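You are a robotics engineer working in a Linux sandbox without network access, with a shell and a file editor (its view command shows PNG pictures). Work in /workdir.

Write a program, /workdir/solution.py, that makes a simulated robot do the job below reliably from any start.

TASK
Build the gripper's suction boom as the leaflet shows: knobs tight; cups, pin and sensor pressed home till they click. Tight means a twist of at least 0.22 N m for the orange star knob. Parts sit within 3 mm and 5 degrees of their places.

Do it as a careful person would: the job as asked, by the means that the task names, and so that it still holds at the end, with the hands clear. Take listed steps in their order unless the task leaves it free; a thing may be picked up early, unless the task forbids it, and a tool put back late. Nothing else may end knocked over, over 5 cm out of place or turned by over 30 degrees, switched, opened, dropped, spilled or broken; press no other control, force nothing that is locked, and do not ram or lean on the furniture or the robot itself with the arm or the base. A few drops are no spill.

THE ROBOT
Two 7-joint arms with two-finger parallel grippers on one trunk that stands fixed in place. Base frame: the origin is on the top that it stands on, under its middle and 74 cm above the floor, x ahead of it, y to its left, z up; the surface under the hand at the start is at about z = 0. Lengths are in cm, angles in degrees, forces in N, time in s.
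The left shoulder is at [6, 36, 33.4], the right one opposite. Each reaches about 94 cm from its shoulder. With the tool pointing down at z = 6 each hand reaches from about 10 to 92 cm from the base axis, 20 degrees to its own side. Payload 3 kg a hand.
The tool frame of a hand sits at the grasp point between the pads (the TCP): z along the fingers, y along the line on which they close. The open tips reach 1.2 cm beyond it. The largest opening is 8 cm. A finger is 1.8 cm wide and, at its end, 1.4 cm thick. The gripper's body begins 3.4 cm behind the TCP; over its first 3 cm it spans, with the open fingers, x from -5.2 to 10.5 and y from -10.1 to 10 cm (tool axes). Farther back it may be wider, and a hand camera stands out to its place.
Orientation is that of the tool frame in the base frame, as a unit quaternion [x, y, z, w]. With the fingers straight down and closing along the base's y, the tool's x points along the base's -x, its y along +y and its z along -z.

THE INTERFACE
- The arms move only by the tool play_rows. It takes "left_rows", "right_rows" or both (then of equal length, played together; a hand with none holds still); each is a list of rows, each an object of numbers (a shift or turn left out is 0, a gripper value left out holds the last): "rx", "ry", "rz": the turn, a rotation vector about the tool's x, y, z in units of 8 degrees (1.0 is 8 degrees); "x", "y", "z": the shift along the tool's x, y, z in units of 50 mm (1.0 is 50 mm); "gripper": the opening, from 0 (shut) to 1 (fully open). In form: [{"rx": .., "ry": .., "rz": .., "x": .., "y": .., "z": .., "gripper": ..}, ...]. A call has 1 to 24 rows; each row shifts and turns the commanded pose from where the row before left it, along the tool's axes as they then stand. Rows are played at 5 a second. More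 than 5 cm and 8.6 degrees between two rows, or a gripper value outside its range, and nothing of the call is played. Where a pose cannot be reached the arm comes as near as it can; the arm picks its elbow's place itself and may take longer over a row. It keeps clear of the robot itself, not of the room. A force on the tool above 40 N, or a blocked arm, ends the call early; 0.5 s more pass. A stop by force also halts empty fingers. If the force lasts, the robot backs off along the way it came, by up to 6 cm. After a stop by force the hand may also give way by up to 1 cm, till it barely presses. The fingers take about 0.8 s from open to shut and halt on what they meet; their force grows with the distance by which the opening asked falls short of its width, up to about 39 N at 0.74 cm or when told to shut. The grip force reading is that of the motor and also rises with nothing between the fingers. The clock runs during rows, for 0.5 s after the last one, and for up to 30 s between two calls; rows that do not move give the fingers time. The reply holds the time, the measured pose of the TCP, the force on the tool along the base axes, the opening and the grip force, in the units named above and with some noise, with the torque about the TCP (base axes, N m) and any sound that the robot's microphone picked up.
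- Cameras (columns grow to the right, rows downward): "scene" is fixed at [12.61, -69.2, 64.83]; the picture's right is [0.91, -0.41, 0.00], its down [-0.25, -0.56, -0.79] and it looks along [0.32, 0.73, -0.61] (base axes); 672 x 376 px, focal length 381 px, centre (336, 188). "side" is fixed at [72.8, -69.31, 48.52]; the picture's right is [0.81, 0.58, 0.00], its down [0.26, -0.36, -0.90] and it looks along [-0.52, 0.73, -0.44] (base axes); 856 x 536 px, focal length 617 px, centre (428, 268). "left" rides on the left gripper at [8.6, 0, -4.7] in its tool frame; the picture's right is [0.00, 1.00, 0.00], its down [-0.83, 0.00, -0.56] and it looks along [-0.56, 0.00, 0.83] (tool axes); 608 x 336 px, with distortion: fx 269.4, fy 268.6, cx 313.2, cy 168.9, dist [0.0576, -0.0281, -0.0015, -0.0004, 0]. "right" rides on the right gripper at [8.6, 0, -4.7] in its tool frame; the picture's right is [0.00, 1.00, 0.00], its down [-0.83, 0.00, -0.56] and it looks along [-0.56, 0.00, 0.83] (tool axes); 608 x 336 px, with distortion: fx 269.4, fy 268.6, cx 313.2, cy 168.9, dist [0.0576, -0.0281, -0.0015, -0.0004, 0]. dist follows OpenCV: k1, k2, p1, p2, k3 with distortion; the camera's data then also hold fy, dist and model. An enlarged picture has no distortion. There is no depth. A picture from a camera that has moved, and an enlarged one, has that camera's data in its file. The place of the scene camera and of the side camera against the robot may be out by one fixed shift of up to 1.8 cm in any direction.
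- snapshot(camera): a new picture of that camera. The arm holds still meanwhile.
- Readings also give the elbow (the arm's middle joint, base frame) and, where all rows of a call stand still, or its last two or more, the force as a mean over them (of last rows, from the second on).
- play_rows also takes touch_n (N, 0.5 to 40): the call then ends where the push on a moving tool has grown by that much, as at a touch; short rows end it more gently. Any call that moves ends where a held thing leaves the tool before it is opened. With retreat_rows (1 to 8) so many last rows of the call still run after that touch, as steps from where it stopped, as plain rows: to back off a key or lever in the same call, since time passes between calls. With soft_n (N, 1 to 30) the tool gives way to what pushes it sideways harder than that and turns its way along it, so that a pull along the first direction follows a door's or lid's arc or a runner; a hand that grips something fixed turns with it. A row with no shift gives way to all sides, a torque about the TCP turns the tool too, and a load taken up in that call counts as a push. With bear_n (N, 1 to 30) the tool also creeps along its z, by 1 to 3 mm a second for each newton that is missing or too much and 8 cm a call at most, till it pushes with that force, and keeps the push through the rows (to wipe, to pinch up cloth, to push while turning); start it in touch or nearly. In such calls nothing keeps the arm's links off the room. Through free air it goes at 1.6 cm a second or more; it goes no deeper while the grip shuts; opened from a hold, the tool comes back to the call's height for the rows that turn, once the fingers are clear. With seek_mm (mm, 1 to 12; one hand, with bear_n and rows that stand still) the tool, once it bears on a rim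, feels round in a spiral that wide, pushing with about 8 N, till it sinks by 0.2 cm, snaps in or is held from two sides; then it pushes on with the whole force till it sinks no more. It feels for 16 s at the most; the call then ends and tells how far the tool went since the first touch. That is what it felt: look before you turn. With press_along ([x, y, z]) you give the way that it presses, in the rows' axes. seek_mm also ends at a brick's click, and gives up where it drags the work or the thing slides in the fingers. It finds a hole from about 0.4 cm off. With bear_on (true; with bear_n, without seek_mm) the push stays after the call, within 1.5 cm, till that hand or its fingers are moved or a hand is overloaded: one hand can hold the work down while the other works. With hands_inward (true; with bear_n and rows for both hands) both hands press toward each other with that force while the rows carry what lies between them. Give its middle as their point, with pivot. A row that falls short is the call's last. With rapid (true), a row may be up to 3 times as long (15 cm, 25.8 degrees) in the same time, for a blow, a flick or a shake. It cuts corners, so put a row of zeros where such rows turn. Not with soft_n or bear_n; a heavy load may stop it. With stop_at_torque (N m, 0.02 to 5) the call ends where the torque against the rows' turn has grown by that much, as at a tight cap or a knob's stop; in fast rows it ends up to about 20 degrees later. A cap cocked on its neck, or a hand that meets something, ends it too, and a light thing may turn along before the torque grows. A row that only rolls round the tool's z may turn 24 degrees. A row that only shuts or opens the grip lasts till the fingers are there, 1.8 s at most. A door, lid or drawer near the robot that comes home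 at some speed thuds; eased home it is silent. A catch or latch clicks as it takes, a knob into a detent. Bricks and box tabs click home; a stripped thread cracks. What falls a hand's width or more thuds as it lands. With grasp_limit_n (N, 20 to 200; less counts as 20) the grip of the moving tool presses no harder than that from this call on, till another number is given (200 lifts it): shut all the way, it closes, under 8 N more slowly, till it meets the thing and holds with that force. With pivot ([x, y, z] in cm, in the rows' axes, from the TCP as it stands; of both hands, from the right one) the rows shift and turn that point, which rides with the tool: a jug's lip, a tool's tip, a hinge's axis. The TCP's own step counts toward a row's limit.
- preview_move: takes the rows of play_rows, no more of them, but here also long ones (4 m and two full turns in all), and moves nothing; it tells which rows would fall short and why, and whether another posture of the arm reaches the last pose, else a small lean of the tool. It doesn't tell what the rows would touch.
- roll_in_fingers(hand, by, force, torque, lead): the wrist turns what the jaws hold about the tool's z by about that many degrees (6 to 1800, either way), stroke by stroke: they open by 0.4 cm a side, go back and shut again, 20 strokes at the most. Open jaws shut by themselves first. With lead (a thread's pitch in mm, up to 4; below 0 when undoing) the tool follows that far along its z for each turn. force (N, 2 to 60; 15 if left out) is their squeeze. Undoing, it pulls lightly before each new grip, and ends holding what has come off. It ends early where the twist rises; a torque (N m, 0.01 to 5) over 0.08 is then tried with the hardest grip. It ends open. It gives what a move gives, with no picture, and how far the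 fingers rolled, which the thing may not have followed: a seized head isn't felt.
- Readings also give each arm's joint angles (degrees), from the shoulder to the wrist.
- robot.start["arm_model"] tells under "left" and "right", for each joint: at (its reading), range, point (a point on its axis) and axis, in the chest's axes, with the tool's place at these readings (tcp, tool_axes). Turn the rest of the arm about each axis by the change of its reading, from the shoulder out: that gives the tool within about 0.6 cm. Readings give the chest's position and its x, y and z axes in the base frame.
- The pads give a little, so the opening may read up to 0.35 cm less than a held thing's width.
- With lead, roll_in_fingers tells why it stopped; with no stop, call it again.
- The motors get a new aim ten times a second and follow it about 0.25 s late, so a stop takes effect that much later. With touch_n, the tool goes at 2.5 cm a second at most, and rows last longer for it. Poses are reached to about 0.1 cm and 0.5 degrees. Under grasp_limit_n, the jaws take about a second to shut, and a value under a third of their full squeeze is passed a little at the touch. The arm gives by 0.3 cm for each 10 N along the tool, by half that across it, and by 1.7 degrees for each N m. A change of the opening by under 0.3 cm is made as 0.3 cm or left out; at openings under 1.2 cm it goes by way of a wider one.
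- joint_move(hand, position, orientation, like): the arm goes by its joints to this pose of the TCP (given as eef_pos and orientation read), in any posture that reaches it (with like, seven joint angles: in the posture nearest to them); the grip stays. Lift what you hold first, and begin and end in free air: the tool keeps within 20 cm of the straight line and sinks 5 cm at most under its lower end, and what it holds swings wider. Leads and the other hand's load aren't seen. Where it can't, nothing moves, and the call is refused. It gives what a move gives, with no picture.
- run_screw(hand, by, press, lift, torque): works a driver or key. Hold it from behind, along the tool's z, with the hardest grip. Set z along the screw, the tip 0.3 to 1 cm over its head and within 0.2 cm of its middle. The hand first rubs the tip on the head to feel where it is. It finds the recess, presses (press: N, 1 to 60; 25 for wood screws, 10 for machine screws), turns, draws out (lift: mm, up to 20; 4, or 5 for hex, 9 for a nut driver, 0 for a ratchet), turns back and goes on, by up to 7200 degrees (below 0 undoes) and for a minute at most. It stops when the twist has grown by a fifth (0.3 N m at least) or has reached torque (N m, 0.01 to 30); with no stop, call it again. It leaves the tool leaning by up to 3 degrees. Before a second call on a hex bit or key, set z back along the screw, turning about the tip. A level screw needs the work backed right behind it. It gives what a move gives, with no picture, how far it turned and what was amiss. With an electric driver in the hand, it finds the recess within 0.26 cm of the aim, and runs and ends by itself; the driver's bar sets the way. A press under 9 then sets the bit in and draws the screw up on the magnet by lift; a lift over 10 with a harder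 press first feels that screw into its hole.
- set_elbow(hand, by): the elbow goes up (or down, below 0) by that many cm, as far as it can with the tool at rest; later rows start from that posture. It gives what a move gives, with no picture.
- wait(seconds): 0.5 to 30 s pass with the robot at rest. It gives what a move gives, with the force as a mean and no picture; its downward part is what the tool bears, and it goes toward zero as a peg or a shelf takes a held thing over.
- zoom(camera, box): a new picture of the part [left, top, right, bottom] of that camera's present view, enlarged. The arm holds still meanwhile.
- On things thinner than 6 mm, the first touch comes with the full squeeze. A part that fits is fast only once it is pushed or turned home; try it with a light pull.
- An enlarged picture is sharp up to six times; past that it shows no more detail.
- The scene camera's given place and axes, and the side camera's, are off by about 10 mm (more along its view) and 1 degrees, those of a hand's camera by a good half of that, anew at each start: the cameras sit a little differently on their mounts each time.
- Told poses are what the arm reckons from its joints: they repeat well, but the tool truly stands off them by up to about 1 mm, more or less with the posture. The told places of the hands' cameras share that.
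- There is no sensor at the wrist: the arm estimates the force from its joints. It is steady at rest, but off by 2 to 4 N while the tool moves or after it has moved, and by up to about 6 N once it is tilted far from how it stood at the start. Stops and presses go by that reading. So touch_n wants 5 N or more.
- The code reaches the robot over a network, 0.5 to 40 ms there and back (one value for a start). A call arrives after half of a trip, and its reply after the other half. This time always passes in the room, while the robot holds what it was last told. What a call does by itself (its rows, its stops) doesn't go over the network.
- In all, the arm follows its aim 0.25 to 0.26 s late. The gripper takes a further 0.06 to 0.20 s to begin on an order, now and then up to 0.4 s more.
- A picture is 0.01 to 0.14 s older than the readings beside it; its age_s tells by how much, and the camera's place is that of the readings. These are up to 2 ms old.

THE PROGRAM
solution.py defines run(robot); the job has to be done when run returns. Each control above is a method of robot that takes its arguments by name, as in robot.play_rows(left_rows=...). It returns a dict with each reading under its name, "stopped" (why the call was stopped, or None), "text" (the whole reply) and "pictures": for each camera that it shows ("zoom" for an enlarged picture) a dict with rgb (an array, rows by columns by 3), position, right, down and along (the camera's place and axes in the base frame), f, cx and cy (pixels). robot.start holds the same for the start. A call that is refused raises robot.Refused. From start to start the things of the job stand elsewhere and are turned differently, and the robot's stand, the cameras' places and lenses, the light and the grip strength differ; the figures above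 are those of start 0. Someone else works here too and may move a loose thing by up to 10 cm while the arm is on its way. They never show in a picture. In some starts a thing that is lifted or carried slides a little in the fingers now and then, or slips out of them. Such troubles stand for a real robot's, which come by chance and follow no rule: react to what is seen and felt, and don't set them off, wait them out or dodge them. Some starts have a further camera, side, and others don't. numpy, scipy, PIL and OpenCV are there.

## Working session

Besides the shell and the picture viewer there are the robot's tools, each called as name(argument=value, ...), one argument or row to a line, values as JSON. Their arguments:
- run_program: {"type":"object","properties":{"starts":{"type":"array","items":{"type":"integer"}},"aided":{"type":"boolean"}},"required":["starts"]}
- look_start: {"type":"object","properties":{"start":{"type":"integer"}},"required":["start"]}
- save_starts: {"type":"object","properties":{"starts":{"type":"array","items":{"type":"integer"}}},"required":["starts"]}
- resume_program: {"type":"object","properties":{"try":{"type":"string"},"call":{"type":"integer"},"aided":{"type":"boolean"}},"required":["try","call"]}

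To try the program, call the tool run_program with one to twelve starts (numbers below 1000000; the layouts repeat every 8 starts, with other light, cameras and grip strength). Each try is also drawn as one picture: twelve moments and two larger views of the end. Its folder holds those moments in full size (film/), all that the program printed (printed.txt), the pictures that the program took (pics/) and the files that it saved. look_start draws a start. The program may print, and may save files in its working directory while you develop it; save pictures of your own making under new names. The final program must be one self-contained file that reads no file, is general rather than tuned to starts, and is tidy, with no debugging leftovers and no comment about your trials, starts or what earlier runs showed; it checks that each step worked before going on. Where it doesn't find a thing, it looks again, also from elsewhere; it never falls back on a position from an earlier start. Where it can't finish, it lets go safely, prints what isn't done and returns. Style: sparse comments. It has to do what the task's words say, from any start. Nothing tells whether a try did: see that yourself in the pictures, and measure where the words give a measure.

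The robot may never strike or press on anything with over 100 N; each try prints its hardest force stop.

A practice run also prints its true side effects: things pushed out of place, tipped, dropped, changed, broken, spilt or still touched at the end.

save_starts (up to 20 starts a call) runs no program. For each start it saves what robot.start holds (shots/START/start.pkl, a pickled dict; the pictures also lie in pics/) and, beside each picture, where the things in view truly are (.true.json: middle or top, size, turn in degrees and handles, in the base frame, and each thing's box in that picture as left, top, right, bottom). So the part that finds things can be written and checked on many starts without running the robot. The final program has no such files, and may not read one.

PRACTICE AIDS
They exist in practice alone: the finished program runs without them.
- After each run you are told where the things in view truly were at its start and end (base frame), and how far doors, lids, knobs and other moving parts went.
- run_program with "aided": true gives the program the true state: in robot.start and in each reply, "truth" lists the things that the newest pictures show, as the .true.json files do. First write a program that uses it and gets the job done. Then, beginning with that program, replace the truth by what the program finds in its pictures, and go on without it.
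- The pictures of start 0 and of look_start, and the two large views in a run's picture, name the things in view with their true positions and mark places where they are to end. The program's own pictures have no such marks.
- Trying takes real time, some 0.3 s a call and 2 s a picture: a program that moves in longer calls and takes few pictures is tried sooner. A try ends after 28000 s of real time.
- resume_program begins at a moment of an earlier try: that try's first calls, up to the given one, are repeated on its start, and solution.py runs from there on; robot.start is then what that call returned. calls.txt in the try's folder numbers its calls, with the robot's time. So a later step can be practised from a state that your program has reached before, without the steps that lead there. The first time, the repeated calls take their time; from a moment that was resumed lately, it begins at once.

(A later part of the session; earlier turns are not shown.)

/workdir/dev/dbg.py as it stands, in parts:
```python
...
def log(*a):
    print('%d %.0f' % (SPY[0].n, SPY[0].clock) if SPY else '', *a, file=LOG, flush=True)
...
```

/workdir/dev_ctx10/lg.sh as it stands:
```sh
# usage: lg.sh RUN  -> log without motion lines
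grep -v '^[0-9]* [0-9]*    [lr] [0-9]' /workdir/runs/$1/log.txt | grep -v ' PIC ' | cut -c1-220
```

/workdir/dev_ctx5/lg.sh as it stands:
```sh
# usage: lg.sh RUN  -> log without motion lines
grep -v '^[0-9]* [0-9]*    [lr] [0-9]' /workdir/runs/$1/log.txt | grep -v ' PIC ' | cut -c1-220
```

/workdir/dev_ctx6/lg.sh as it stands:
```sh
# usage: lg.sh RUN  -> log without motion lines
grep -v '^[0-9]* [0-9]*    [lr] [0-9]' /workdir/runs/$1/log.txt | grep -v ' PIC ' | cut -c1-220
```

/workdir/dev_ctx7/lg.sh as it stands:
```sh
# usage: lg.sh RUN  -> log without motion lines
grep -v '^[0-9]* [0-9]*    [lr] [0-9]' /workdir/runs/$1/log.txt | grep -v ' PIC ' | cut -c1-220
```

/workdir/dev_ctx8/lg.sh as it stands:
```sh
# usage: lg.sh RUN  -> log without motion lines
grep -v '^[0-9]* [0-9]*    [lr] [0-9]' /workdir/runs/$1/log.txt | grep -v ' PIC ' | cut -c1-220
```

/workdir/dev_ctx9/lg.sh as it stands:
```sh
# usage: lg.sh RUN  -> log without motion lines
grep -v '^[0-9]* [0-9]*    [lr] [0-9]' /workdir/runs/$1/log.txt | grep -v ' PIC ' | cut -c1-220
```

run_program(
  starts=[42,44,45,46,47,48,50,52,53,54,55,56],
  aided=true,
)

```text
start 42: the program ran to its end; ended at 1822 s after 1113 calls; force stops 0; side effects: none; picture: runs/040_start42/film.png
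truly, at the start (base frame, cm): black cup arm middle [29.2, 33.1, 3.7], turned -96.0 degrees; yellow stem spring middle [50.0, 24.2, 1.7], turned -117.0 degrees; black cup arm middle [24.5, 40.8, 3.7], turned -93.0 degrees; yellow stem spring middle [48.2, 33.0, 1.7], turned -63.0 degrees; black cup arm middle [34.3, 49.0, 3.7], turned -103.0 degrees; yellow stem spring middle [47.5, 42.1, 1.7], turned -62.0 degrees; red locator block middle [28.7, -28.5, 1.5], turned -85.0 degrees; blue bellows cup middle [43.0, -19.0, 2.9], turned -90.0 degrees; blue bellows cup middle [43.0, -27.0, 2.9], turned -90.0 degrees; blue bellows cup middle [43.0, -35.0, 2.9], turned -90.0 degrees; tall locating pin middle [26.0, -37.0, 5.6], turned -90.0 degrees; orange-tipped sensor middle [32.0, -37.0, 4.6], turned -90.0 degrees; orange star knob middle [36.7, 9.4, 1.2], turned -123.0 degrees; orange star knob middle [44.0, 12.4, 1.2], turned -106.0 degrees; orange star knob middle [38.8, 0.7, 1.2], turned -110.0 degrees; orange star knob middle [36.6, -7.3, 1.2], turned -126.0 degrees
truly, at the end (base frame, cm): black cup arm middle [27.7, -2.6, 8.9], turned 90.0 degrees; yellow stem spring middle [35.1, -13.6, 9.9], turned 168.0 degrees; black cup arm middle [32.3, -13.5, 8.9], turned -90.0 degrees; yellow stem spring middle [35.1, 19.5, 9.9], turned -63.0 degrees; black cup arm middle [32.3, 19.5, 8.9], turned -90.0 degrees; yellow stem spring middle [25.1, -2.6, 9.9], turned -166.0 degrees; red locator block middle [30.0, 8.4, 6.7], turned -90.0 degrees; blue bellows cup middle [35.0, -13.5, 13.7], turned -135.0 degrees; blue bellows cup middle [25.0, -2.6, 13.7], turned -75.0 degrees; blue bellows cup middle [35.0, 19.5, 13.7], turned -30.0 degrees; tall locating pin middle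 [25.0, 8.5, 12.2], turned -77.0 degrees; orange-tipped sensor middle [35.0, 8.4, 11.2], turned 16.0 degrees; orange star knob middle [30.0, 19.5, 9.4], turned -97.0 degrees; orange star knob middle [30.0, -2.5, 9.4], turned 143.0 degrees; orange star knob middle [30.0, -13.5, 9.4], turned -162.0 degrees; orange star knob middle [30.0, 8.5, 9.4], turned -38.0 degrees
The boom is built.

start 44: the program ran to its end; ended at 2192 s after 1522 calls; force stops 1, the hardest at 50 N; side effects: none; picture: runs/040_start44/film.png
truly, at the start (base frame, cm): black cup arm middle [25.9, 38.2, 3.7], turned -96.0 degrees; yellow stem spring middle [42.8, 29.1, 1.7], turned -74.0 degrees; black cup arm middle [29.2, 44.0, 3.7], turned -90.0 degrees; yellow stem spring middle [35.6, 35.2, 1.7], turned -80.0 degrees; black cup arm middle [19.2, 49.9, 3.7], turned -97.0 degrees; yellow stem spring middle [40.9, 38.5, 1.7], turned -127.0 degrees; red locator block middle [26.1, -22.2, 1.5], turned -111.0 degrees; blue bellows cup middle [43.0, -14.0, 2.9], turned -90.0 degrees; blue bellows cup middle [43.0, -22.0, 2.9], turned -90.0 degrees; blue bellows cup middle [43.0, -30.0, 2.9], turned -90.0 degrees; tall locating pin middle [26.0, -32.0, 5.6], turned -90.0 degrees; orange-tipped sensor middle [32.0, -32.0, 4.6], turned -90.0 degrees; orange star knob middle [38.1, 16.6, 1.2], turned -110.0 degrees; orange star knob middle [38.8, 5.2, 1.2], turned -73.0 degrees; orange star knob middle [41.2, 22.8, 1.2], turned -118.0 degrees; orange star knob middle [33.9, -1.9, 1.2], turned -117.0 degrees
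truly, at the end (base frame, cm): black cup arm middle [27.7, 2.4, 8.9], turned 90.0 degrees; yellow stem spring middle [25.0, 2.4, 9.9], turned -180.0 degrees; black cup arm middle [32.3, 24.5, 8.9], turned -90.0 degrees; yellow stem spring middle [35.0, -8.5, 9.9], turned -110.0 degrees; black cup arm middle [32.3, -8.5, 8.9], turned -90.0 degrees; yellow stem spring middle [35.0, 24.5, 9.9], turned -143.0 degrees; red locator block middle [30.0, 13.5, 6.7], turned -90.0 degrees; blue bellows cup middle [35.0, -8.5, 13.7], turned -135.0 degrees; blue bellows cup middle [25.0, 2.4, 13.7], turned -75.0 degrees; blue bellows cup middle [35.0, 24.5, 13.7], turned -45.0 degrees; tall locating pin middle [25.1, 13.4, 12.3], turned -178.0 degrees; orange-tipped sensor middle [35.0, 13.5, 11.2], turned -15.0 degrees; orange star knob middle [30.0, 2.5, 9.4], turned -97.0 degrees; orange star knob middle [30.0, -8.5, 9.4], turned -144.0 degrees; orange star knob middle [30.0, 13.5, 9.4], turned 84.0 degrees; orange star knob middle [30.0, 24.5, 9.4], turned -156.0 degrees
The boom is built.

start 45: the program ran to its end; ended at 2082 s after 1309 calls; force stops 1, the hardest at 40 N; side effects: none; picture: runs/040_start45/film.png
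truly, at the start (base frame, cm): black cup arm middle [17.7, 21.8, 3.7], turned -59.0 degrees; yellow stem spring middle [39.2, 21.0, 1.7], turned -70.0 degrees; black cup arm middle [30.6, 22.5, 3.7], turned -90.0 degrees; yellow stem spring middle [45.6, 18.6, 1.7], turned -88.0 degrees; black cup arm middle [35.7, 40.3, 3.7], turned -96.0 degrees; yellow stem spring middle [32.1, 34.8, 1.7], turned -59.0 degrees; red locator block middle [28.1, -38.5, 1.5], turned -96.0 degrees; blue bellows cup middle [43.0, -29.0, 2.9], turned -90.0 degrees; blue bellows cup middle [43.0, -37.0, 2.9], turned -90.0 degrees; blue bellows cup middle [43.0, -45.0, 2.9], turned -90.0 degrees; tall locating pin middle [26.0, -47.0, 5.6], turned -90.0 degrees; orange-tipped sensor middle [32.0, -47.0, 4.6], turned -90.0 degrees; orange star knob middle [41.5, 12.4, 1.2], turned -113.0 degrees; orange star knob middle [37.1, -4.5, 1.2], turned -93.0 degrees; orange star knob middle [43.2, 2.2, 1.2], turned -56.0 degrees; orange star knob middle [43.5, -9.5, 1.2], turned -110.0 degrees
truly, at the end (base frame, cm): black cup arm middle [32.3, -23.6, 8.9], turned -90.0 degrees; yellow stem spring middle [35.1, 9.5, 9.9], turned -25.0 degrees; black cup arm middle [27.7, -12.5, 8.9], turned 90.0 degrees; yellow stem spring middle [25.1, -12.4, 9.9], turned 166.0 degrees; black cup arm middle [32.3, 9.5, 8.9], turned -90.0 degrees; yellow stem spring middle [35.0, -23.5, 9.9], turned 153.0 degrees; red locator block middle [30.0, -1.4, 6.7], turned -90.0 degrees; blue bellows cup middle [35.0, -23.6, 13.7], turned -76.0 degrees; blue bellows cup middle [25.0, -12.5, 13.7], turned -45.0 degrees; blue bellows cup middle [35.0, 9.5, 13.7], turned -30.0 degrees; tall locating pin middle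 [25.0, -1.4, 12.2], turned 38.0 degrees; orange-tipped sensor middle [35.0, -1.5, 11.2], turned 14.0 degrees; orange star knob middle [30.0, -23.5, 9.4], turned -138.0 degrees; orange star knob middle [30.0, 9.5, 9.4], turned -35.0 degrees; orange star knob middle [30.0, -12.5, 9.4], turned -167.0 degrees; orange star knob middle [30.0, -1.5, 9.4], turned -52.0 degrees
The boom is built.

start 46: the program ran to its end; ended at 2019 s after 1291 calls; force stops 1, the hardest at 40 N; side effects: none; picture: runs/040_start46/film.png
truly, at the start (base frame, cm): black cup arm middle [17.4, 19.3, 3.7], turned -123.0 degrees; yellow stem spring middle [43.0, 18.6, 1.7], turned -92.0 degrees; black cup arm middle [30.5, 23.6, 3.7], turned -68.0 degrees; yellow stem spring middle [46.7, 27.1, 1.7], turned -101.0 degrees; black cup arm middle [31.8, 34.4, 3.7], turned -79.0 degrees; yellow stem spring middle [51.8, 28.9, 1.7], turned -115.0 degrees; red locator block middle [32.3, -33.4, 1.5], turned -88.0 degrees; blue bellows cup middle [43.0, -29.0, 2.9], turned -90.0 degrees; blue bellows cup middle [43.0, -37.0, 2.9], turned -90.0 degrees; blue bellows cup middle [43.0, -45.0, 2.9], turned -90.0 degrees; tall locating pin middle [26.0, -47.0, 5.6], turned -90.0 degrees; orange-tipped sensor middle [32.0, -47.0, 4.6], turned -90.0 degrees; orange star knob middle [34.1, -3.4, 1.2], turned -84.0 degrees; orange star knob middle [42.3, 6.7, 1.2], turned -87.0 degrees; orange star knob middle [39.9, -6.1, 1.2], turned -92.0 degrees; orange star knob middle [45.7, -5.9, 1.2], turned -115.0 degrees
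truly, at the end (base frame, cm): black cup arm middle [32.3, -23.5, 8.9], turned -90.0 degrees; yellow stem spring middle [25.0, -12.4, 9.9], turned -108.0 degrees; black cup arm middle [32.3, 9.6, 8.9], turned -90.0 degrees; yellow stem spring middle [35.0, -23.5, 9.9], turned 162.0 degrees; black cup arm middle [27.7, -12.5, 8.9], turned 90.0 degrees; yellow stem spring middle [35.0, 9.5, 9.9], turned -128.0 degrees; red locator block middle [30.0, -1.5, 6.7], turned -90.0 degrees; blue bellows cup middle [35.0, -23.5, 13.7], turned -76.0 degrees; blue bellows cup middle [25.0, -12.5, 13.7], turned -44.0 degrees; blue bellows cup middle [35.0, 9.6, 13.7], turned -30.0 degrees; tall locating pin middle [25.0, -1.5, 12.2], turned 1.0 degrees; orange-tipped sensor middle [35.0, -1.4, 11.2], turned 14.0 degrees; orange star knob middle [30.0, 9.5, 9.4], turned -92.0 degrees; orange star knob middle [30.0, -12.5, 9.4], turned -150.0 degrees; orange star knob middle [30.0, -23.5, 9.4], turned -152.0 degrees; orange star knob middle [30.0, -1.5, 9.4], turned -20.0 degrees
The boom is built.

start 47: the program ran to its end; ended at 1930 s after 1273 calls; force stops 0; side effects: none; picture: runs/040_start47/film.png
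truly, at the start (base frame, cm): black cup arm middle [21.7, 30.0, 3.7], turned -91.0 degrees; yellow stem spring middle [38.8, 27.3, 1.7], turned -87.0 degrees; black cup arm middle [25.1, 39.1, 3.7], turned -93.0 degrees; yellow stem spring middle [49.7, 36.0, 1.7], turned -117.0 degrees; black cup arm middle [31.6, 46.8, 3.7], turned -64.0 degrees; yellow stem spring middle [47.1, 30.5, 1.7], turned -76.0 degrees; red locator block middle [28.5, -27.2, 1.5], turned -68.0 degrees; blue bellows cup middle [43.0, -19.0, 2.9], turned -90.0 degrees; blue bellows cup middle [43.0, -27.0, 2.9], turned -90.0 degrees; blue bellows cup middle [43.0, -35.0, 2.9], turned -90.0 degrees; tall locating pin middle [26.0, -37.0, 5.6], turned -90.0 degrees; orange-tipped sensor middle [32.0, -37.0, 4.6], turned -90.0 degrees; orange star knob middle [42.2, 22.7, 1.2], turned -82.0 degrees; orange star knob middle [33.6, 14.2, 1.2], turned -71.0 degrees; orange star knob middle [36.4, 7.8, 1.2], turned -97.0 degrees; orange star knob middle [36.8, -7.4, 1.2], turned -116.0 degrees
truly, at the end (base frame, cm): black cup arm middle [32.3, -13.5, 8.9], turned -90.0 degrees; yellow stem spring middle [35.0, -13.4, 9.9], turned -103.0 degrees; black cup arm middle [27.7, -2.5, 8.9], turned 90.0 degrees; yellow stem spring middle [35.0, 19.5, 9.9], turned -117.0 degrees; black cup arm middle [32.3, 19.5, 8.9], turned -90.0 degrees; yellow stem spring middle [25.1, -2.5, 9.9], turned -152.0 degrees; red locator block middle [30.0, 8.5, 6.7], turned -90.0 degrees; blue bellows cup middle [35.0, -13.5, 13.7], turned -135.0 degrees; blue bellows cup middle [25.0, -2.5, 13.7], turned -75.0 degrees; blue bellows cup middle [35.0, 19.5, 13.7], turned -30.0 degrees; tall locating pin middle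 [25.1, 8.5, 12.2], turned -75.0 degrees; orange-tipped sensor middle [35.0, 8.4, 11.2], turned 16.0 degrees; orange star knob middle [30.0, -13.5, 9.4], turned 84.0 degrees; orange star knob middle [30.0, -2.5, 9.4], turned 144.0 degrees; orange star knob middle [30.0, 19.5, 9.4], turned 143.0 degrees; orange star knob middle [30.0, 8.5, 9.4], turned -37.0 degrees
The boom is built.

start 48: the program ran to its end; ended at 1866 s after 1217 calls; force stops 0; side effects: none; picture: runs/040_start48/film.png
truly, at the start (base frame, cm): black cup arm middle [29.5, 30.5, 3.7], turned -88.0 degrees; yellow stem spring middle [41.3, 29.7, 1.7], turned -90.0 degrees; black cup arm middle [29.9, 38.3, 3.7], turned -87.0 degrees; yellow stem spring middle [40.6, 36.3, 1.7], turned -73.0 degrees; black cup arm middle [40.3, 50.4, 3.7], turned -60.0 degrees; yellow stem spring middle [44.6, 39.7, 1.7], turned -78.0 degrees; red locator block middle [26.0, -28.3, 1.5], turned -91.0 degrees; blue bellows cup middle [43.0, -19.0, 2.9], turned -90.0 degrees; blue bellows cup middle [43.0, -27.0, 2.9], turned -90.0 degrees; blue bellows cup middle [43.0, -35.0, 2.9], turned -90.0 degrees; tall locating pin middle [26.0, -37.0, 5.6], turned -90.0 degrees; orange-tipped sensor middle [32.0, -37.0, 4.6], turned -90.0 degrees; orange star knob middle [45.7, 20.9, 1.2], turned -68.0 degrees; orange star knob middle [38.1, -1.1, 1.2], turned -70.0 degrees; orange star knob middle [38.9, 16.4, 1.2], turned -90.0 degrees; orange star knob middle [47.0, 9.4, 1.2], turned -112.0 degrees
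truly, at the end (base frame, cm): black cup arm middle [32.3, -13.5, 8.9], turned -90.0 degrees; yellow stem spring middle [35.1, -13.5, 9.9], turned -120.0 degrees; black cup arm middle [27.7, -2.5, 8.9], turned 90.0 degrees; yellow stem spring middle [25.0, -2.6, 9.9], turned -162.0 degrees; black cup arm middle [32.3, 19.5, 8.9], turned -90.0 degrees; yellow stem spring middle [35.1, 19.5, 9.9], turned -108.0 degrees; red locator block middle [30.0, 8.5, 6.7], turned -90.0 degrees; blue bellows cup middle [35.0, -13.5, 13.7], turned -135.0 degrees; blue bellows cup middle [25.0, -2.5, 13.7], turned -75.0 degrees; blue bellows cup middle [35.0, 19.5, 13.7], turned -30.0 degrees; tall locating pin middle [25.0, 8.5, 12.2], turned -75.0 degrees; orange-tipped sensor middle [35.0, 8.5, 11.2], turned 16.0 degrees; orange star knob middle [30.0, -2.5, 9.4], turned -148.0 degrees; orange star knob middle [30.0, 19.5, 9.4], turned -89.0 degrees; orange star knob middle [30.0, 8.5, 9.4], turned -150.0 degrees; orange star knob middle [30.0, -13.5, 9.4], turned 82.0 degrees
The boom is built.

start 50: the program ran to its end; ended at 2441 s after 1576 calls; force stops 0; side effects: none; picture: runs/040_start50/film.png
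truly, at the start (base frame, cm): black cup arm middle [29.2, 33.1, 3.7], turned -96.0 degrees; yellow stem spring middle [50.0, 24.2, 1.7], turned -117.0 degrees; black cup arm middle [24.5, 40.8, 3.7], turned -93.0 degrees; yellow stem spring middle [48.2, 33.0, 1.7], turned -63.0 degrees; black cup arm middle [34.3, 49.0, 3.7], turned -103.0 degrees; yellow stem spring middle [47.5, 42.1, 1.7], turned -62.0 degrees; red locator block middle [28.7, -28.5, 1.5], turned -85.0 degrees; blue bellows cup middle [43.0, -19.0, 2.9], turned -90.0 degrees; blue bellows cup middle [43.0, -27.0, 2.9], turned -90.0 degrees; blue bellows cup middle [43.0, -35.0, 2.9], turned -90.0 degrees; tall locating pin middle [26.0, -37.0, 5.6], turned -90.0 degrees; orange-tipped sensor middle [32.0, -37.0, 4.6], turned -90.0 degrees; orange star knob middle [36.7, 9.4, 1.2], turned -123.0 degrees; orange star knob middle [44.0, 12.4, 1.2], turned -106.0 degrees; orange star knob middle [38.8, 0.7, 1.2], turned -110.0 degrees; orange star knob middle [36.6, -7.3, 1.2], turned -126.0 degrees
truly, at the end (base frame, cm): black cup arm middle [27.7, -2.5, 8.9], turned 90.0 degrees; yellow stem spring middle [35.1, -13.5, 9.9], turned -146.0 degrees; black cup arm middle [32.3, -13.5, 8.9], turned -90.0 degrees; yellow stem spring middle [35.0, 19.5, 9.9], turned -63.0 degrees; black cup arm middle [32.3, 19.5, 8.9], turned -90.0 degrees; yellow stem spring middle [25.1, -2.5, 9.9], turned -18.0 degrees; red locator block middle [30.0, 8.5, 6.7], turned -90.0 degrees; blue bellows cup middle [35.0, -13.5, 13.7], turned -135.0 degrees; blue bellows cup middle [25.0, -2.5, 13.7], turned -75.0 degrees; blue bellows cup middle [35.0, 19.5, 13.7], turned -30.0 degrees; tall locating pin middle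 [28.5, -37.0, 6.7], turned -96.0 degrees; orange-tipped sensor middle [37.8, 1.2, 1.0], turned 17.0 degrees; orange star knob middle [30.0, 19.5, 9.4], turned 17.0 degrees; orange star knob middle [30.0, 8.5, 9.4], turned 87.0 degrees; orange star knob middle [30.0, -13.5, 9.4], turned -156.0 degrees; orange star knob middle [30.0, -2.5, 9.4], turned 146.0 degrees
Stopped: the sensor could not be brought to stud 2
Not done: the sensor at stud 2 is not mounted; the pin at stud 2 is not mounted

start 52: the program ran to its end; ended at 1926 s after 1184 calls; force stops 0; side effects: none; picture: runs/040_start52/film.png
truly, at the start (base frame, cm): black cup arm middle [25.9, 38.2, 3.7], turned -96.0 degrees; yellow stem spring middle [42.8, 29.1, 1.7], turned -74.0 degrees; black cup arm middle [29.2, 44.0, 3.7], turned -90.0 degrees; yellow stem spring middle [35.6, 35.2, 1.7], turned -80.0 degrees; black cup arm middle [19.2, 49.9, 3.7], turned -97.0 degrees; yellow stem spring middle [40.9, 38.5, 1.7], turned -127.0 degrees; red locator block middle [26.1, -22.2, 1.5], turned -111.0 degrees; blue bellows cup middle [43.0, -14.0, 2.9], turned -90.0 degrees; blue bellows cup middle [43.0, -22.0, 2.9], turned -90.0 degrees; blue bellows cup middle [43.0, -30.0, 2.9], turned -90.0 degrees; tall locating pin middle [26.0, -32.0, 5.6], turned -90.0 degrees; orange-tipped sensor middle [32.0, -32.0, 4.6], turned -90.0 degrees; orange star knob middle [38.1, 16.6, 1.2], turned -110.0 degrees; orange star knob middle [38.8, 5.2, 1.2], turned -73.0 degrees; orange star knob middle [41.2, 22.8, 1.2], turned -118.0 degrees; orange star knob middle [33.9, -1.9, 1.2], turned -117.0 degrees
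truly, at the end (base frame, cm): black cup arm middle [27.7, 2.4, 8.9], turned 90.0 degrees; yellow stem spring middle [25.0, 2.4, 9.9], turned 166.0 degrees; black cup arm middle [32.3, 24.5, 8.9], turned -90.0 degrees; yellow stem spring middle [35.0, -8.5, 9.9], turned -110.0 degrees; black cup arm middle [32.3, -8.5, 8.9], turned -90.0 degrees; yellow stem spring middle [35.1, 24.5, 9.9], turned -142.0 degrees; red locator block middle [30.0, 13.5, 6.7], turned -90.0 degrees; blue bellows cup middle [35.0, -8.5, 13.7], turned -135.0 degrees; blue bellows cup middle [25.0, 2.4, 13.7], turned -75.0 degrees; blue bellows cup middle [35.0, 24.5, 13.7], turned -45.0 degrees; tall locating pin middle [25.0, 13.5, 12.2], turned -105.0 degrees; orange-tipped sensor middle [35.0, 13.5, 11.2], turned -1.0 degrees; orange star knob middle [30.0, 24.5, 9.4], turned -94.0 degrees; orange star knob middle [30.0, -8.5, 9.4], turned -145.0 degrees; orange star knob middle [30.0, 13.5, 9.4], turned -36.0 degrees; orange star knob middle [30.0, 2.5, 9.4], turned -36.0 degrees
The boom is built.

start 53: the program ran to its end; ended at 2083 s after 1294 calls; force stops 0; side effects: none; picture: runs/040_start53/film.png
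truly, at the start (base frame, cm): black cup arm middle [17.7, 21.8, 3.7], turned -59.0 degrees; yellow stem spring middle [39.2, 21.0, 1.7], turned -70.0 degrees; black cup arm middle [30.6, 22.5, 3.7], turned -90.0 degrees; yellow stem spring middle [45.6, 18.6, 1.7], turned -88.0 degrees; black cup arm middle [35.7, 40.3, 3.7], turned -96.0 degrees; yellow stem spring middle [32.1, 34.8, 1.7], turned -59.0 degrees; red locator block middle [28.1, -38.5, 1.5], turned -96.0 degrees; blue bellows cup middle [43.0, -29.0, 2.9], turned -90.0 degrees; blue bellows cup middle [43.0, -37.0, 2.9], turned -90.0 degrees; blue bellows cup middle [43.0, -45.0, 2.9], turned -90.0 degrees; tall locating pin middle [26.0, -47.0, 5.6], turned -90.0 degrees; orange-tipped sensor middle [32.0, -47.0, 4.6], turned -90.0 degrees; orange star knob middle [41.5, 12.4, 1.2], turned -113.0 degrees; orange star knob middle [37.1, -4.5, 1.2], turned -93.0 degrees; orange star knob middle [43.2, 2.2, 1.2], turned -56.0 degrees; orange star knob middle [43.5, -9.4, 1.2], turned -110.0 degrees
truly, at the end (base frame, cm): black cup arm middle [32.3, -23.5, 8.9], turned -90.0 degrees; yellow stem spring middle [35.1, 9.4, 9.9], turned -24.0 degrees; black cup arm middle [27.7, -12.5, 8.9], turned 90.0 degrees; yellow stem spring middle [25.1, -12.5, 9.9], turned -179.0 degrees; black cup arm middle [32.3, 9.5, 8.9], turned -90.0 degrees; yellow stem spring middle [35.1, -23.5, 9.9], turned 153.0 degrees; red locator block middle [30.0, -1.5, 6.7], turned -90.0 degrees; blue bellows cup middle [35.0, -23.5, 13.7], turned -75.0 degrees; blue bellows cup middle [25.0, -12.5, 13.7], turned -45.0 degrees; blue bellows cup middle [35.0, 9.5, 13.7], turned -30.0 degrees; tall locating pin middle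 [25.1, -1.4, 12.2], turned 15.0 degrees; orange-tipped sensor middle [35.0, -1.5, 11.2], turned 14.0 degrees; orange star knob middle [30.0, -23.5, 9.4], turned -158.0 degrees; orange star knob middle [30.0, -1.5, 9.4], turned -20.0 degrees; orange star knob middle [30.0, -12.5, 9.4], turned -164.0 degrees; orange star knob middle [30.0, 9.5, 9.4], turned -155.0 degrees
The boom is built.

start 54: the program ran to its end; ended at 1993 s after 1331 calls; force stops 0; side effects: none; picture: runs/040_start54/film.png
truly, at the start (base frame, cm): black cup arm middle [17.4, 19.3, 3.7], turned -123.0 degrees; yellow stem spring middle [43.0, 18.6, 1.7], turned -92.0 degrees; black cup arm middle [30.5, 23.6, 3.7], turned -68.0 degrees; yellow stem spring middle [46.7, 27.1, 1.7], turned -101.0 degrees; black cup arm middle [31.8, 34.4, 3.7], turned -79.0 degrees; yellow stem spring middle [51.8, 28.9, 1.7], turned -115.0 degrees; red locator block middle [32.3, -33.4, 1.5], turned -88.0 degrees; blue bellows cup middle [43.0, -29.0, 2.9], turned -90.0 degrees; blue bellows cup middle [43.0, -37.0, 2.9], turned -90.0 degrees; blue bellows cup middle [43.0, -45.0, 2.9], turned -90.0 degrees; tall locating pin middle [26.0, -47.0, 5.6], turned -90.0 degrees; orange-tipped sensor middle [32.0, -47.0, 4.6], turned -90.0 degrees; orange star knob middle [34.1, -3.4, 1.2], turned -84.0 degrees; orange star knob middle [42.3, 6.7, 1.2], turned -87.0 degrees; orange star knob middle [39.9, -6.1, 1.2], turned -92.0 degrees; orange star knob middle [45.7, -5.9, 1.2], turned -115.0 degrees
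truly, at the end (base frame, cm): black cup arm middle [32.3, -23.5, 8.9], turned -90.0 degrees; yellow stem spring middle [35.1, -23.5, 9.9], turned -91.0 degrees; black cup arm middle [32.3, 9.6, 8.9], turned -90.0 degrees; yellow stem spring middle [25.1, -12.5, 9.9], turned -177.0 degrees; black cup arm middle [27.7, -12.6, 8.9], turned 90.0 degrees; yellow stem spring middle [35.0, 9.5, 9.9], turned -130.0 degrees; red locator block middle [30.0, -1.5, 6.7], turned -90.0 degrees; blue bellows cup middle [35.0, -23.5, 13.7], turned -90.0 degrees; blue bellows cup middle [25.0, -12.5, 13.7], turned -45.0 degrees; blue bellows cup middle [35.0, 9.5, 13.7], turned -30.0 degrees; tall locating pin middle [25.0, -1.5, 12.2], turned 16.0 degrees; orange-tipped sensor middle [35.0, -1.5, 11.2], turned 15.0 degrees; orange star knob middle [30.0, -12.5, 9.4], turned -107.0 degrees; orange star knob middle [30.0, -23.5, 9.4], turned -33.0 degrees; orange star knob middle [30.0, 9.5, 9.4], turned -152.0 degrees; orange star knob middle [30.0, -1.5, 9.4], turned -16.0 degrees
The boom is built.

start 55: the program ran to its end; ended at 2006 s after 1316 calls; force stops 0; side effects: none; picture: runs/040_start55/film.png
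truly, at the start (base frame, cm): black cup arm middle [21.7, 30.0, 3.7], turned -91.0 degrees; yellow stem spring middle [38.8, 27.3, 1.7], turned -87.0 degrees; black cup arm middle [25.1, 39.1, 3.7], turned -93.0 degrees; yellow stem spring middle [49.7, 36.0, 1.7], turned -117.0 degrees; black cup arm middle [31.6, 46.8, 3.7], turned -64.0 degrees; yellow stem spring middle [47.1, 30.4, 1.7], turned -76.0 degrees; red locator block middle [28.5, -27.2, 1.5], turned -68.0 degrees; blue bellows cup middle [43.0, -19.0, 2.9], turned -90.0 degrees; blue bellows cup middle [43.0, -27.0, 2.9], turned -90.0 degrees; blue bellows cup middle [43.0, -35.0, 2.9], turned -90.0 degrees; tall locating pin middle [26.0, -37.0, 5.6], turned -90.0 degrees; orange-tipped sensor middle [32.0, -37.0, 4.6], turned -90.0 degrees; orange star knob middle [42.2, 22.7, 1.2], turned -82.0 degrees; orange star knob middle [33.6, 14.2, 1.2], turned -71.0 degrees; orange star knob middle [36.4, 7.8, 1.2], turned -97.0 degrees; orange star knob middle [36.8, -7.4, 1.2], turned -116.0 degrees
truly, at the end (base frame, cm): black cup arm middle [32.3, -13.5, 8.9], turned -90.0 degrees; yellow stem spring middle [35.0, -13.4, 9.9], turned -103.0 degrees; black cup arm middle [27.7, -2.6, 8.9], turned 90.0 degrees; yellow stem spring middle [35.0, 19.5, 9.9], turned -117.0 degrees; black cup arm middle [32.3, 19.5, 8.9], turned -91.0 degrees; yellow stem spring middle [25.0, -2.6, 9.9], turned -165.0 degrees; red locator block middle [30.0, 8.4, 6.7], turned -90.0 degrees; blue bellows cup middle [35.0, -13.5, 13.7], turned -135.0 degrees; blue bellows cup middle [25.0, -2.6, 13.7], turned -75.0 degrees; blue bellows cup middle [35.0, 19.5, 13.7], turned -30.0 degrees; tall locating pin middle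 [25.0, 8.4, 12.2], turned -76.0 degrees; orange-tipped sensor middle [35.0, 8.4, 11.2], turned 16.0 degrees; orange star knob middle [30.0, -13.5, 9.4], turned 83.0 degrees; orange star knob middle [30.0, -2.5, 9.4], turned 141.0 degrees; orange star knob middle [30.0, 19.5, 9.4], turned -38.0 degrees; orange star knob middle [30.0, 8.5, 9.4], turned -37.0 degrees
The boom is built.

start 56: the program ran to its end; ended at 2063 s after 1339 calls; force stops 0; side effects: none; picture: runs/040_start56/film.png
truly, at the start (base frame, cm): black cup arm middle [29.5, 30.5, 3.7], turned -88.0 degrees; yellow stem spring middle [41.3, 29.7, 1.7], turned -90.0 degrees; black cup arm middle [29.9, 38.3, 3.7], turned -87.0 degrees; yellow stem spring middle [40.6, 36.3, 1.7], turned -73.0 degrees; black cup arm middle [40.3, 50.4, 3.7], turned -60.0 degrees; yellow stem spring middle [44.6, 39.7, 1.7], turned -78.0 degrees; red locator block middle [26.0, -28.3, 1.5], turned -91.0 degrees; blue bellows cup middle [43.0, -19.0, 2.9], turned -90.0 degrees; blue bellows cup middle [43.0, -27.0, 2.9], turned -90.0 degrees; blue bellows cup middle [43.0, -35.0, 2.9], turned -90.0 degrees; tall locating pin middle [26.0, -37.0, 5.6], turned -90.0 degrees; orange-tipped sensor middle [32.0, -37.0, 4.6], turned -90.0 degrees; orange star knob middle [45.7, 20.9, 1.2], turned -68.0 degrees; orange star knob middle [38.1, -1.1, 1.2], turned -70.0 degrees; orange star knob middle [38.9, 16.4, 1.2], turned -90.0 degrees; orange star knob middle [47.0, 9.4, 1.2], turned -112.0 degrees
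truly, at the end (base frame, cm): black cup arm middle [32.3, -13.5, 8.9], turned -90.0 degrees; yellow stem spring middle [35.1, -13.5, 9.9], turned 140.0 degrees; black cup arm middle [27.7, -2.4, 8.9], turned 90.0 degrees; yellow stem spring middle [25.1, -2.4, 9.9], turned -162.0 degrees; black cup arm middle [32.3, 19.5, 8.9], turned -90.0 degrees; yellow stem spring middle [35.1, 19.5, 9.9], turned -108.0 degrees; red locator block middle [30.0, 8.6, 6.7], turned -89.0 degrees; blue bellows cup middle [35.0, -13.5, 13.7], turned -135.0 degrees; blue bellows cup middle [25.0, -2.4, 13.7], turned -75.0 degrees; blue bellows cup middle [35.0, 19.5, 13.7], turned -30.0 degrees; tall locating pin middle [25.0, 8.6, 12.2], turned -76.0 degrees; orange-tipped sensor middle [35.0, 8.6, 11.2], turned -45.0 degrees; orange star knob middle [30.0, 19.5, 9.4], turned 25.0 degrees; orange star knob middle [30.0, -13.5, 9.4], turned -160.0 degrees; orange star knob middle [30.0, 8.5, 9.4], turned 144.0 degrees; orange star knob middle [30.0, -2.5, 9.4], turned 80.0 degrees
The boom is built.
```

```bash
cd /workdir; cat > dev/ev.sh <<'EOF'
# usage: ev.sh RUNNO -> troubles of each start
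for d in /workdir/runs/$1_start*; do echo "== $(basename $d) swings $(grep -c SWING $d/log.txt) elbow $(grep -o '^[0-9]* [0-9]*    l .* E \[[^]]*\]' $d/log.txt | sed 's/.*E \[ *//; s/\]//' | awk '{if($2>m)m=$2}END{print m}') $(grep END $d/log.txt)"
grep "TROUBLE\|REFUSED\|GUARD\|NO ROUTE\|ENTER\|GONE\|SWEEP\|passed its limit\|blocked\|leant\|Error" $d/log.txt | sed 's/the [a-z]* hand was stopped: stopped in row [0-9]* ([a-z]* hand): the held thing left the tool.*/DROP/; s/yaw .*stopped in row//' | cut -c1-${2:-110} | head -${3:-14}; done
EOF
sh dev/ev.sh 040
```

```text
== 040_start42 swings 10 elbow 46 1113 1822 END 107.951552571
== 040_start44 swings 27 elbow 46 1522 2192 END 179.972319686
107 144 GONE arm [16.98 50.16  0.   -6.41  0.  ]
107 144 GONE knob [33.89 -1.84  0.    3.39  0.  ]
120 167 ENTER arm [18.96 49.94  2.36] None False
133 190 ENTER knob [33.88 -1.9   1.25] None False
262 263 NO ROUTE 0 d0262.pkl
305 334 ENTER arm [28.95 43.98  2.36] None False
323 363 ENTER arm [25.64 38.25  2.36] None False
473 481 TROUBLE the knob has been moved
490 504 ENTER knob [42.1  -1.71  1.25] None False
786 1005    l 15 {'touch_n': 6.0} [29.94, 13.5, 11.31]  8 (left hand): the force on the tool passed its limit 
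== 040_start45 swings 21 elbow 40 1309 2082 END 150.6045786
390 565 TROUBLE the knob was not gripped
407 585 ENTER knob [ 40.76 -17.28   1.25] None False
434 626    r 15 {'touch_n': 6.0} [29.96, 9.5, 11.22]  8 (right hand): the force on the tool passed its limit a
1228 1976 TROUBLE DROP
1259 2014 ENTER pin [ 25.96 -46.98   4.98] None False
== 040_start46 swings 8 elbow 44 1291 2019 END 128.709049954
315 376    r 10 {'bear_n': 9, 'bear_on': True} [33.77, -32.71, 4.38]  3 (right hand): the force on the tool pa
1025 1647 TROUBLE the spring has been moved
1042 1670 ENTER spring [54.21 21.2   1.61] None False
== 040_start47 swings 11 elbow 45 1273 1930 END 122.249034828
== 040_start48 swings 12 elbow 45 1217 1866 END 126.211266789
168 168 TROUBLE the knob has been moved
190 193 ENTER knob [35.02 -9.57  1.25] None False
== 040_start50 swings 19 elbow 48 1576 2441 END 266.49811636500004
192 217 TROUBLE the knob has been moved
209 240 ENTER knob [43.37 -7.41  1.25] None False
945 1541 TROUBLE DROP
957 1550 ENTER spring [38.82 18.91  1.  ] None False
961 1574 SWEEP spring right -45 3.8 [38.82 18.91  1.  ] -> [42.96 22.11  1.  ] lean 9.151719682152217 [40.93 1
1015 1672 ENTER spring [42.69 27.31  1.  ] None False
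1034 1706 TROUBLE DROP
1046 1721 ENTER spring [46.2 25.8  1. ] None False
1080 1767 ENTER spring [43.99 36.76  1.  ] None False
1114 1816 ENTER spring [45.24 39.04  1.61] None False
1165 1895 TROUBLE DROP
1221 1920 ENTER spring [35.46 -8.29  1.61] None False
1223 1920 SWEEP spring left 24 4.0 [35.46 -8.29  1.61] -> [39.   -1.69  1.61] lean 25.678192590301308 [ 38.48 
1292 2017 ENTER spring [38.93 -1.48  1.61] None False
== 040_start52 swings 11 elbow 46 1184 1926 END 119.39284660300001
== 040_start53 swings 13 elbow 38 1294 2083 END 134.960261627
== 040_start54 swings 16 elbow 45 1331 1993 END 124.62860411
114 46 NO ROUTE 0 d0114.pkl
== 040_start55 swings 17 elbow 45 1316 2006 END 127.486801724
== 040_start56 swings 7 elbow 40 1339 2063 END 144.35768218500002
405 522 TROUBLE the knob was not gripped
428 551 ENTER knob [41.31 -7.42  1.25] None False
1059 1693 TROUBLE DROP
1071 1702 ENTER spring [44.54 14.31  1.61] None False
1231 1920 TROUBLE DROP
1249 1942 ENTER sensor [ 52.77 -29.31   1.02] None False
```

```bash
cd /workdir; sh dev/lg.sh 040_start50 | awk '$1>=1400' | grep -v "SWING\|truth err\|preview" | cut -c1-200 | head -60; echo; sh dev/lg.sh 040_start44 | awk '$1>=100 && $1<=325' | grep -v "SWING\|truth err\|preview" | cut -c1-200 | head -40
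```

```text
1401 2169 EXAMINE arm [ 29.99 -13.63   5.2   -0.05   0.  ] -> [ 30.1  -13.53   5.2   -0.05   0.  ] [ 0.53  0.92 43.68]
1405 2172 EXAMINE cup [ 43.04 -19.04   0.8    0.     0.  ] -> [ 43.   -19.01   0.8    0.     0.  ] [ 0.75  1.   17.64]
1406 2172 PLAN cup right mount 0.21 [  0.    2.5   4.1 135.    0.    0.    0.    0. ] mount 0 lean 0 0 [0. 0. 1.] [ 35.1  -13.53  11.6  -45.05   0.  ]
1409 2176 LAST [ 0.02 -0.  ] [ 0.57  0.99 45.72]
1414 2184 NOTE cup [-0.05  0.05  0.  ] [ 0.34  0.96 58.68]
1420 2192 HOLD cup [ 0.5   0.78 71.64] [ 0.01 -0.   -0.  ] [ 0.08  0.03 -0.  ] [ 0.5   0.78 71.64]
1422 2197 HEIGHT cup 0 0.62
1431 2209 CONFIRM cup [-0.01  0.01  0.05] [ 0.46  0.98 48.96]
1435 2213 EXAMINE block [29.96  8.43  5.2  -0.5   0.  ] -> [30.    8.51  5.2  -0.42  0.  ] [ 0.6   0.95 59.74]
1439 2218 EXAMINE sensor [ 32.   -36.97   0.5   44.95   0.  ] -> [ 32.04 -36.99   0.5   44.95   0.  ] [ 0.72  1.   12.42]
1440 2218 PLAN sensor right mount 0.92 [  0.    5.9   1.8 330.  -24.    0.    0.    0. ] mount 0 lean 24 24 [0. 0. 1.] [ 35.     8.47   7.1  149.58   0.  ]
1443 2220 LAST [ 0.02 -0.01] [ 0.28  0.71 39.33]
1448 2227 NOTE sensor [-0.    0.01  0.  ] [ 0.21  0.72 31.51]
1452 2234 TROUBLE the right hand was stopped: stopped in row 17 (right hand): the held thing left the tool; the commanded pose is now the measured one
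1458 2237 LEADS sensor [(0.97, [28.6, -0.9, 3.7], 0), (0.73, [18.3, -0.5, 3.7], 0), (0.47, [37.8, 1.7, 1.0], 88)]
1467 2253 RECOGNISE sensor [29.89 -3.88  3.69] [-3.31  0.  ] [0.23 1.   3.91]
1467 2253 ENTER sensor [29.89 -3.88  3.69] None False
1476 2281 SWEEP sensor right 35 0.8 [29.89 -3.88  3.69] -> [28.7  -3.55  3.69] lean 34.65548287062044 [39.92 -2.61  4.04] [37.1  -3.64  4.04]
1480 2286 EXAMINE pin [ 25.97 -37.06   0.5   -0.05   0.  ] -> [ 26.09 -36.91   0.5   -0.05   0.  ] [ 0.19  1.   21.06]
1481 2286 PLAN pin right stage 4.84 [  0.    8.1   1.4 180.   35.    0.    0.    0. ] mount 0 lean 35 35 [0. 0. 1.] [ 26.09 -36.91   0.5   -0.05   0.  ]
1485 2295 LAST [-0.13 -0.02] [ 0.24  1.   32.24]
1490 2302 NOTE pin [-0.03 -0.03  0.  ] [ 0.26  1.   30.68]
1519 2359 ASKEW [ 33.64  -2.7    6.42   6.48 103.71] [0.26 0.46 5.75]
1519 2359 RECOGNISE sensor [30.27 -1.48  5.55] [  6.48 103.71] [0.26 0.46 5.75]
1519 2359 ENTER sensor [30.27 -1.48  5.55] None False
1522 2364 LEADS pin [(0.58, [38.1, 1.6, 0.8], 88), (0.53, [27.6, -17.6, 7.8], 88), (0.48, [28.2, -11.8, 7.8], 88), (0.39, [35.3, 1.0, 7.8], 88), (0.19, [24.6, 1.4, 4.5], 0), (0.09, [36.0, 3.7, 4.5], 0
1528 2372 RECOGNISE pin [38.04  1.47  0.83] [-74.01  92.5 ] [ 0.12  0.69 83.46]
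1528 2372 ENTER pin [38.04  1.47  0.83] None False
1528 2372 TROUBLE no hand can get at the sensor
1536 2384 RECOGNISE sensor [29.4  -3.41  5.55] [ 22.38 103.71] [0.23 1.   5.52]
1536 2384 ENTER sensor [29.4  -3.41  5.55] None False
1536 2384 TROUBLE no hand can get at the sensor
1544 2396 ASKEW [34.02 -2.77  7.61  2.01 96.45] [ 0.37  1.   33.35]
1544 2396 RECOGNISE sensor [30.35 -2.75  7.19] [ 2.01 96.45] [ 0.37  1.   33.35]
1544 2396 ENTER sensor [30.35 -2.75  7.19] None False
1544 2396 TROUBLE no hand can get at the sensor
1552 2406 RECOGNISE sensor [30.37 -3.15  7.19] [ 1.83 96.45] [ 0.39  1.   42.09]
1552 2406 ENTER sensor [30.37 -3.15  7.19] None False
1552 2406 TROUBLE no hand can get at the sensor
1560 2416 RECOGNISE sensor [30.33 -2.86  7.19] [ 2.21 96.45] [ 0.24  0.73 33.81]
1560 2416 ENTER sensor [30.33 -2.86  7.19] None False
1560 2416 TROUBLE no hand can get at the sensor
1568 2426 RECOGNISE sensor [30.39 -2.63  7.19] [ 2.2  96.45] [ 0.42  1.   39.56]
1568 2426 ENTER sensor [30.39 -2.63  7.19] None False
1568 2426 TROUBLE no hand can get at the sensor
1568 2426 Traceback (most recent call last):
  File "solution.py", line 2394, in run
    job.build()
    ~~~~~~~~~^^
  File "solution.py", line 2362, in build
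    raise Trouble(f'the {step.kind} could not be brought to stud {step.stud}')
<run_path>.Trouble: the sensor could not be brought to stud 2
1576 2441 END 266.49811636500004

107 144 GONE arm [16.98 50.16  0.   -6.41  0.  ]
107 144 GONE knob [33.89 -1.84  0.    3.39  0.  ]
107 144 LEADS arm [(0.58, [18.9, 49.9, 2.4], 0)]
120 167 RECOGNISE arm [18.96 49.94  2.36] [-6.4  0. ] [  0.39   0.99 126.62]
120 167 ENTER arm [18.96 49.94  2.36] None False
120 167 LEADS knob [(0.87, [33.9, -1.8, 1.2], 0), (0.58, [34.3, -1.6, 1.4], 58), (0.56, [34.0, -1.7, 1.0], 0), (0.53, [34.1, -1.7, 1.5], 90), (0.4, [33.2, -2.5, 8.5], 90), (0.35, [33.7, -2.6, 8.4], 58
133 190 RECOGNISE knob [33.88 -1.9   1.25] [3.28 0.  ] [ 0.66  1.   28.05]
133 190 ENTER knob [33.88 -1.9   1.25] None False
170 252 LEADS arm [(0.44, [6.2, 63.7, 1.8], 90), (0.42, [12.1, 61.7, 1.8], 90), (0.37, [6.6, 63.2, 1.8], 90)]
262 263 NO ROUTE 0 d0262.pkl
269 277 ASKEW [  9.92  62.62   0.67 -35.39   8.45] [  0.04   0.   113.36]
269 277 RECOGNISE arm [12.   61.4   2.36] [-41.95   0.  ] [  0.03   0.   159.64]
295 310 LEADS arm [(0.6, [28.9, 44.0, 2.4], 0), (0.6, [25.6, 38.2, 2.4], 0), (0.42, [28.7, 43.1, 1.8], 90)]
305 334 RECOGNISE arm [28.95 43.98  2.36] [-0.23  0.  ] [  0.34   0.9  139.62]
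305 334 ENTER arm [28.95 43.98  2.36] None False
323 363 RECOGNISE arm [25.64 38.25  2.36] [-5.84  0.  ] [  0.33   0.96 139.88]
323 363 ENTER arm [25.64 38.25  2.36] None False
```

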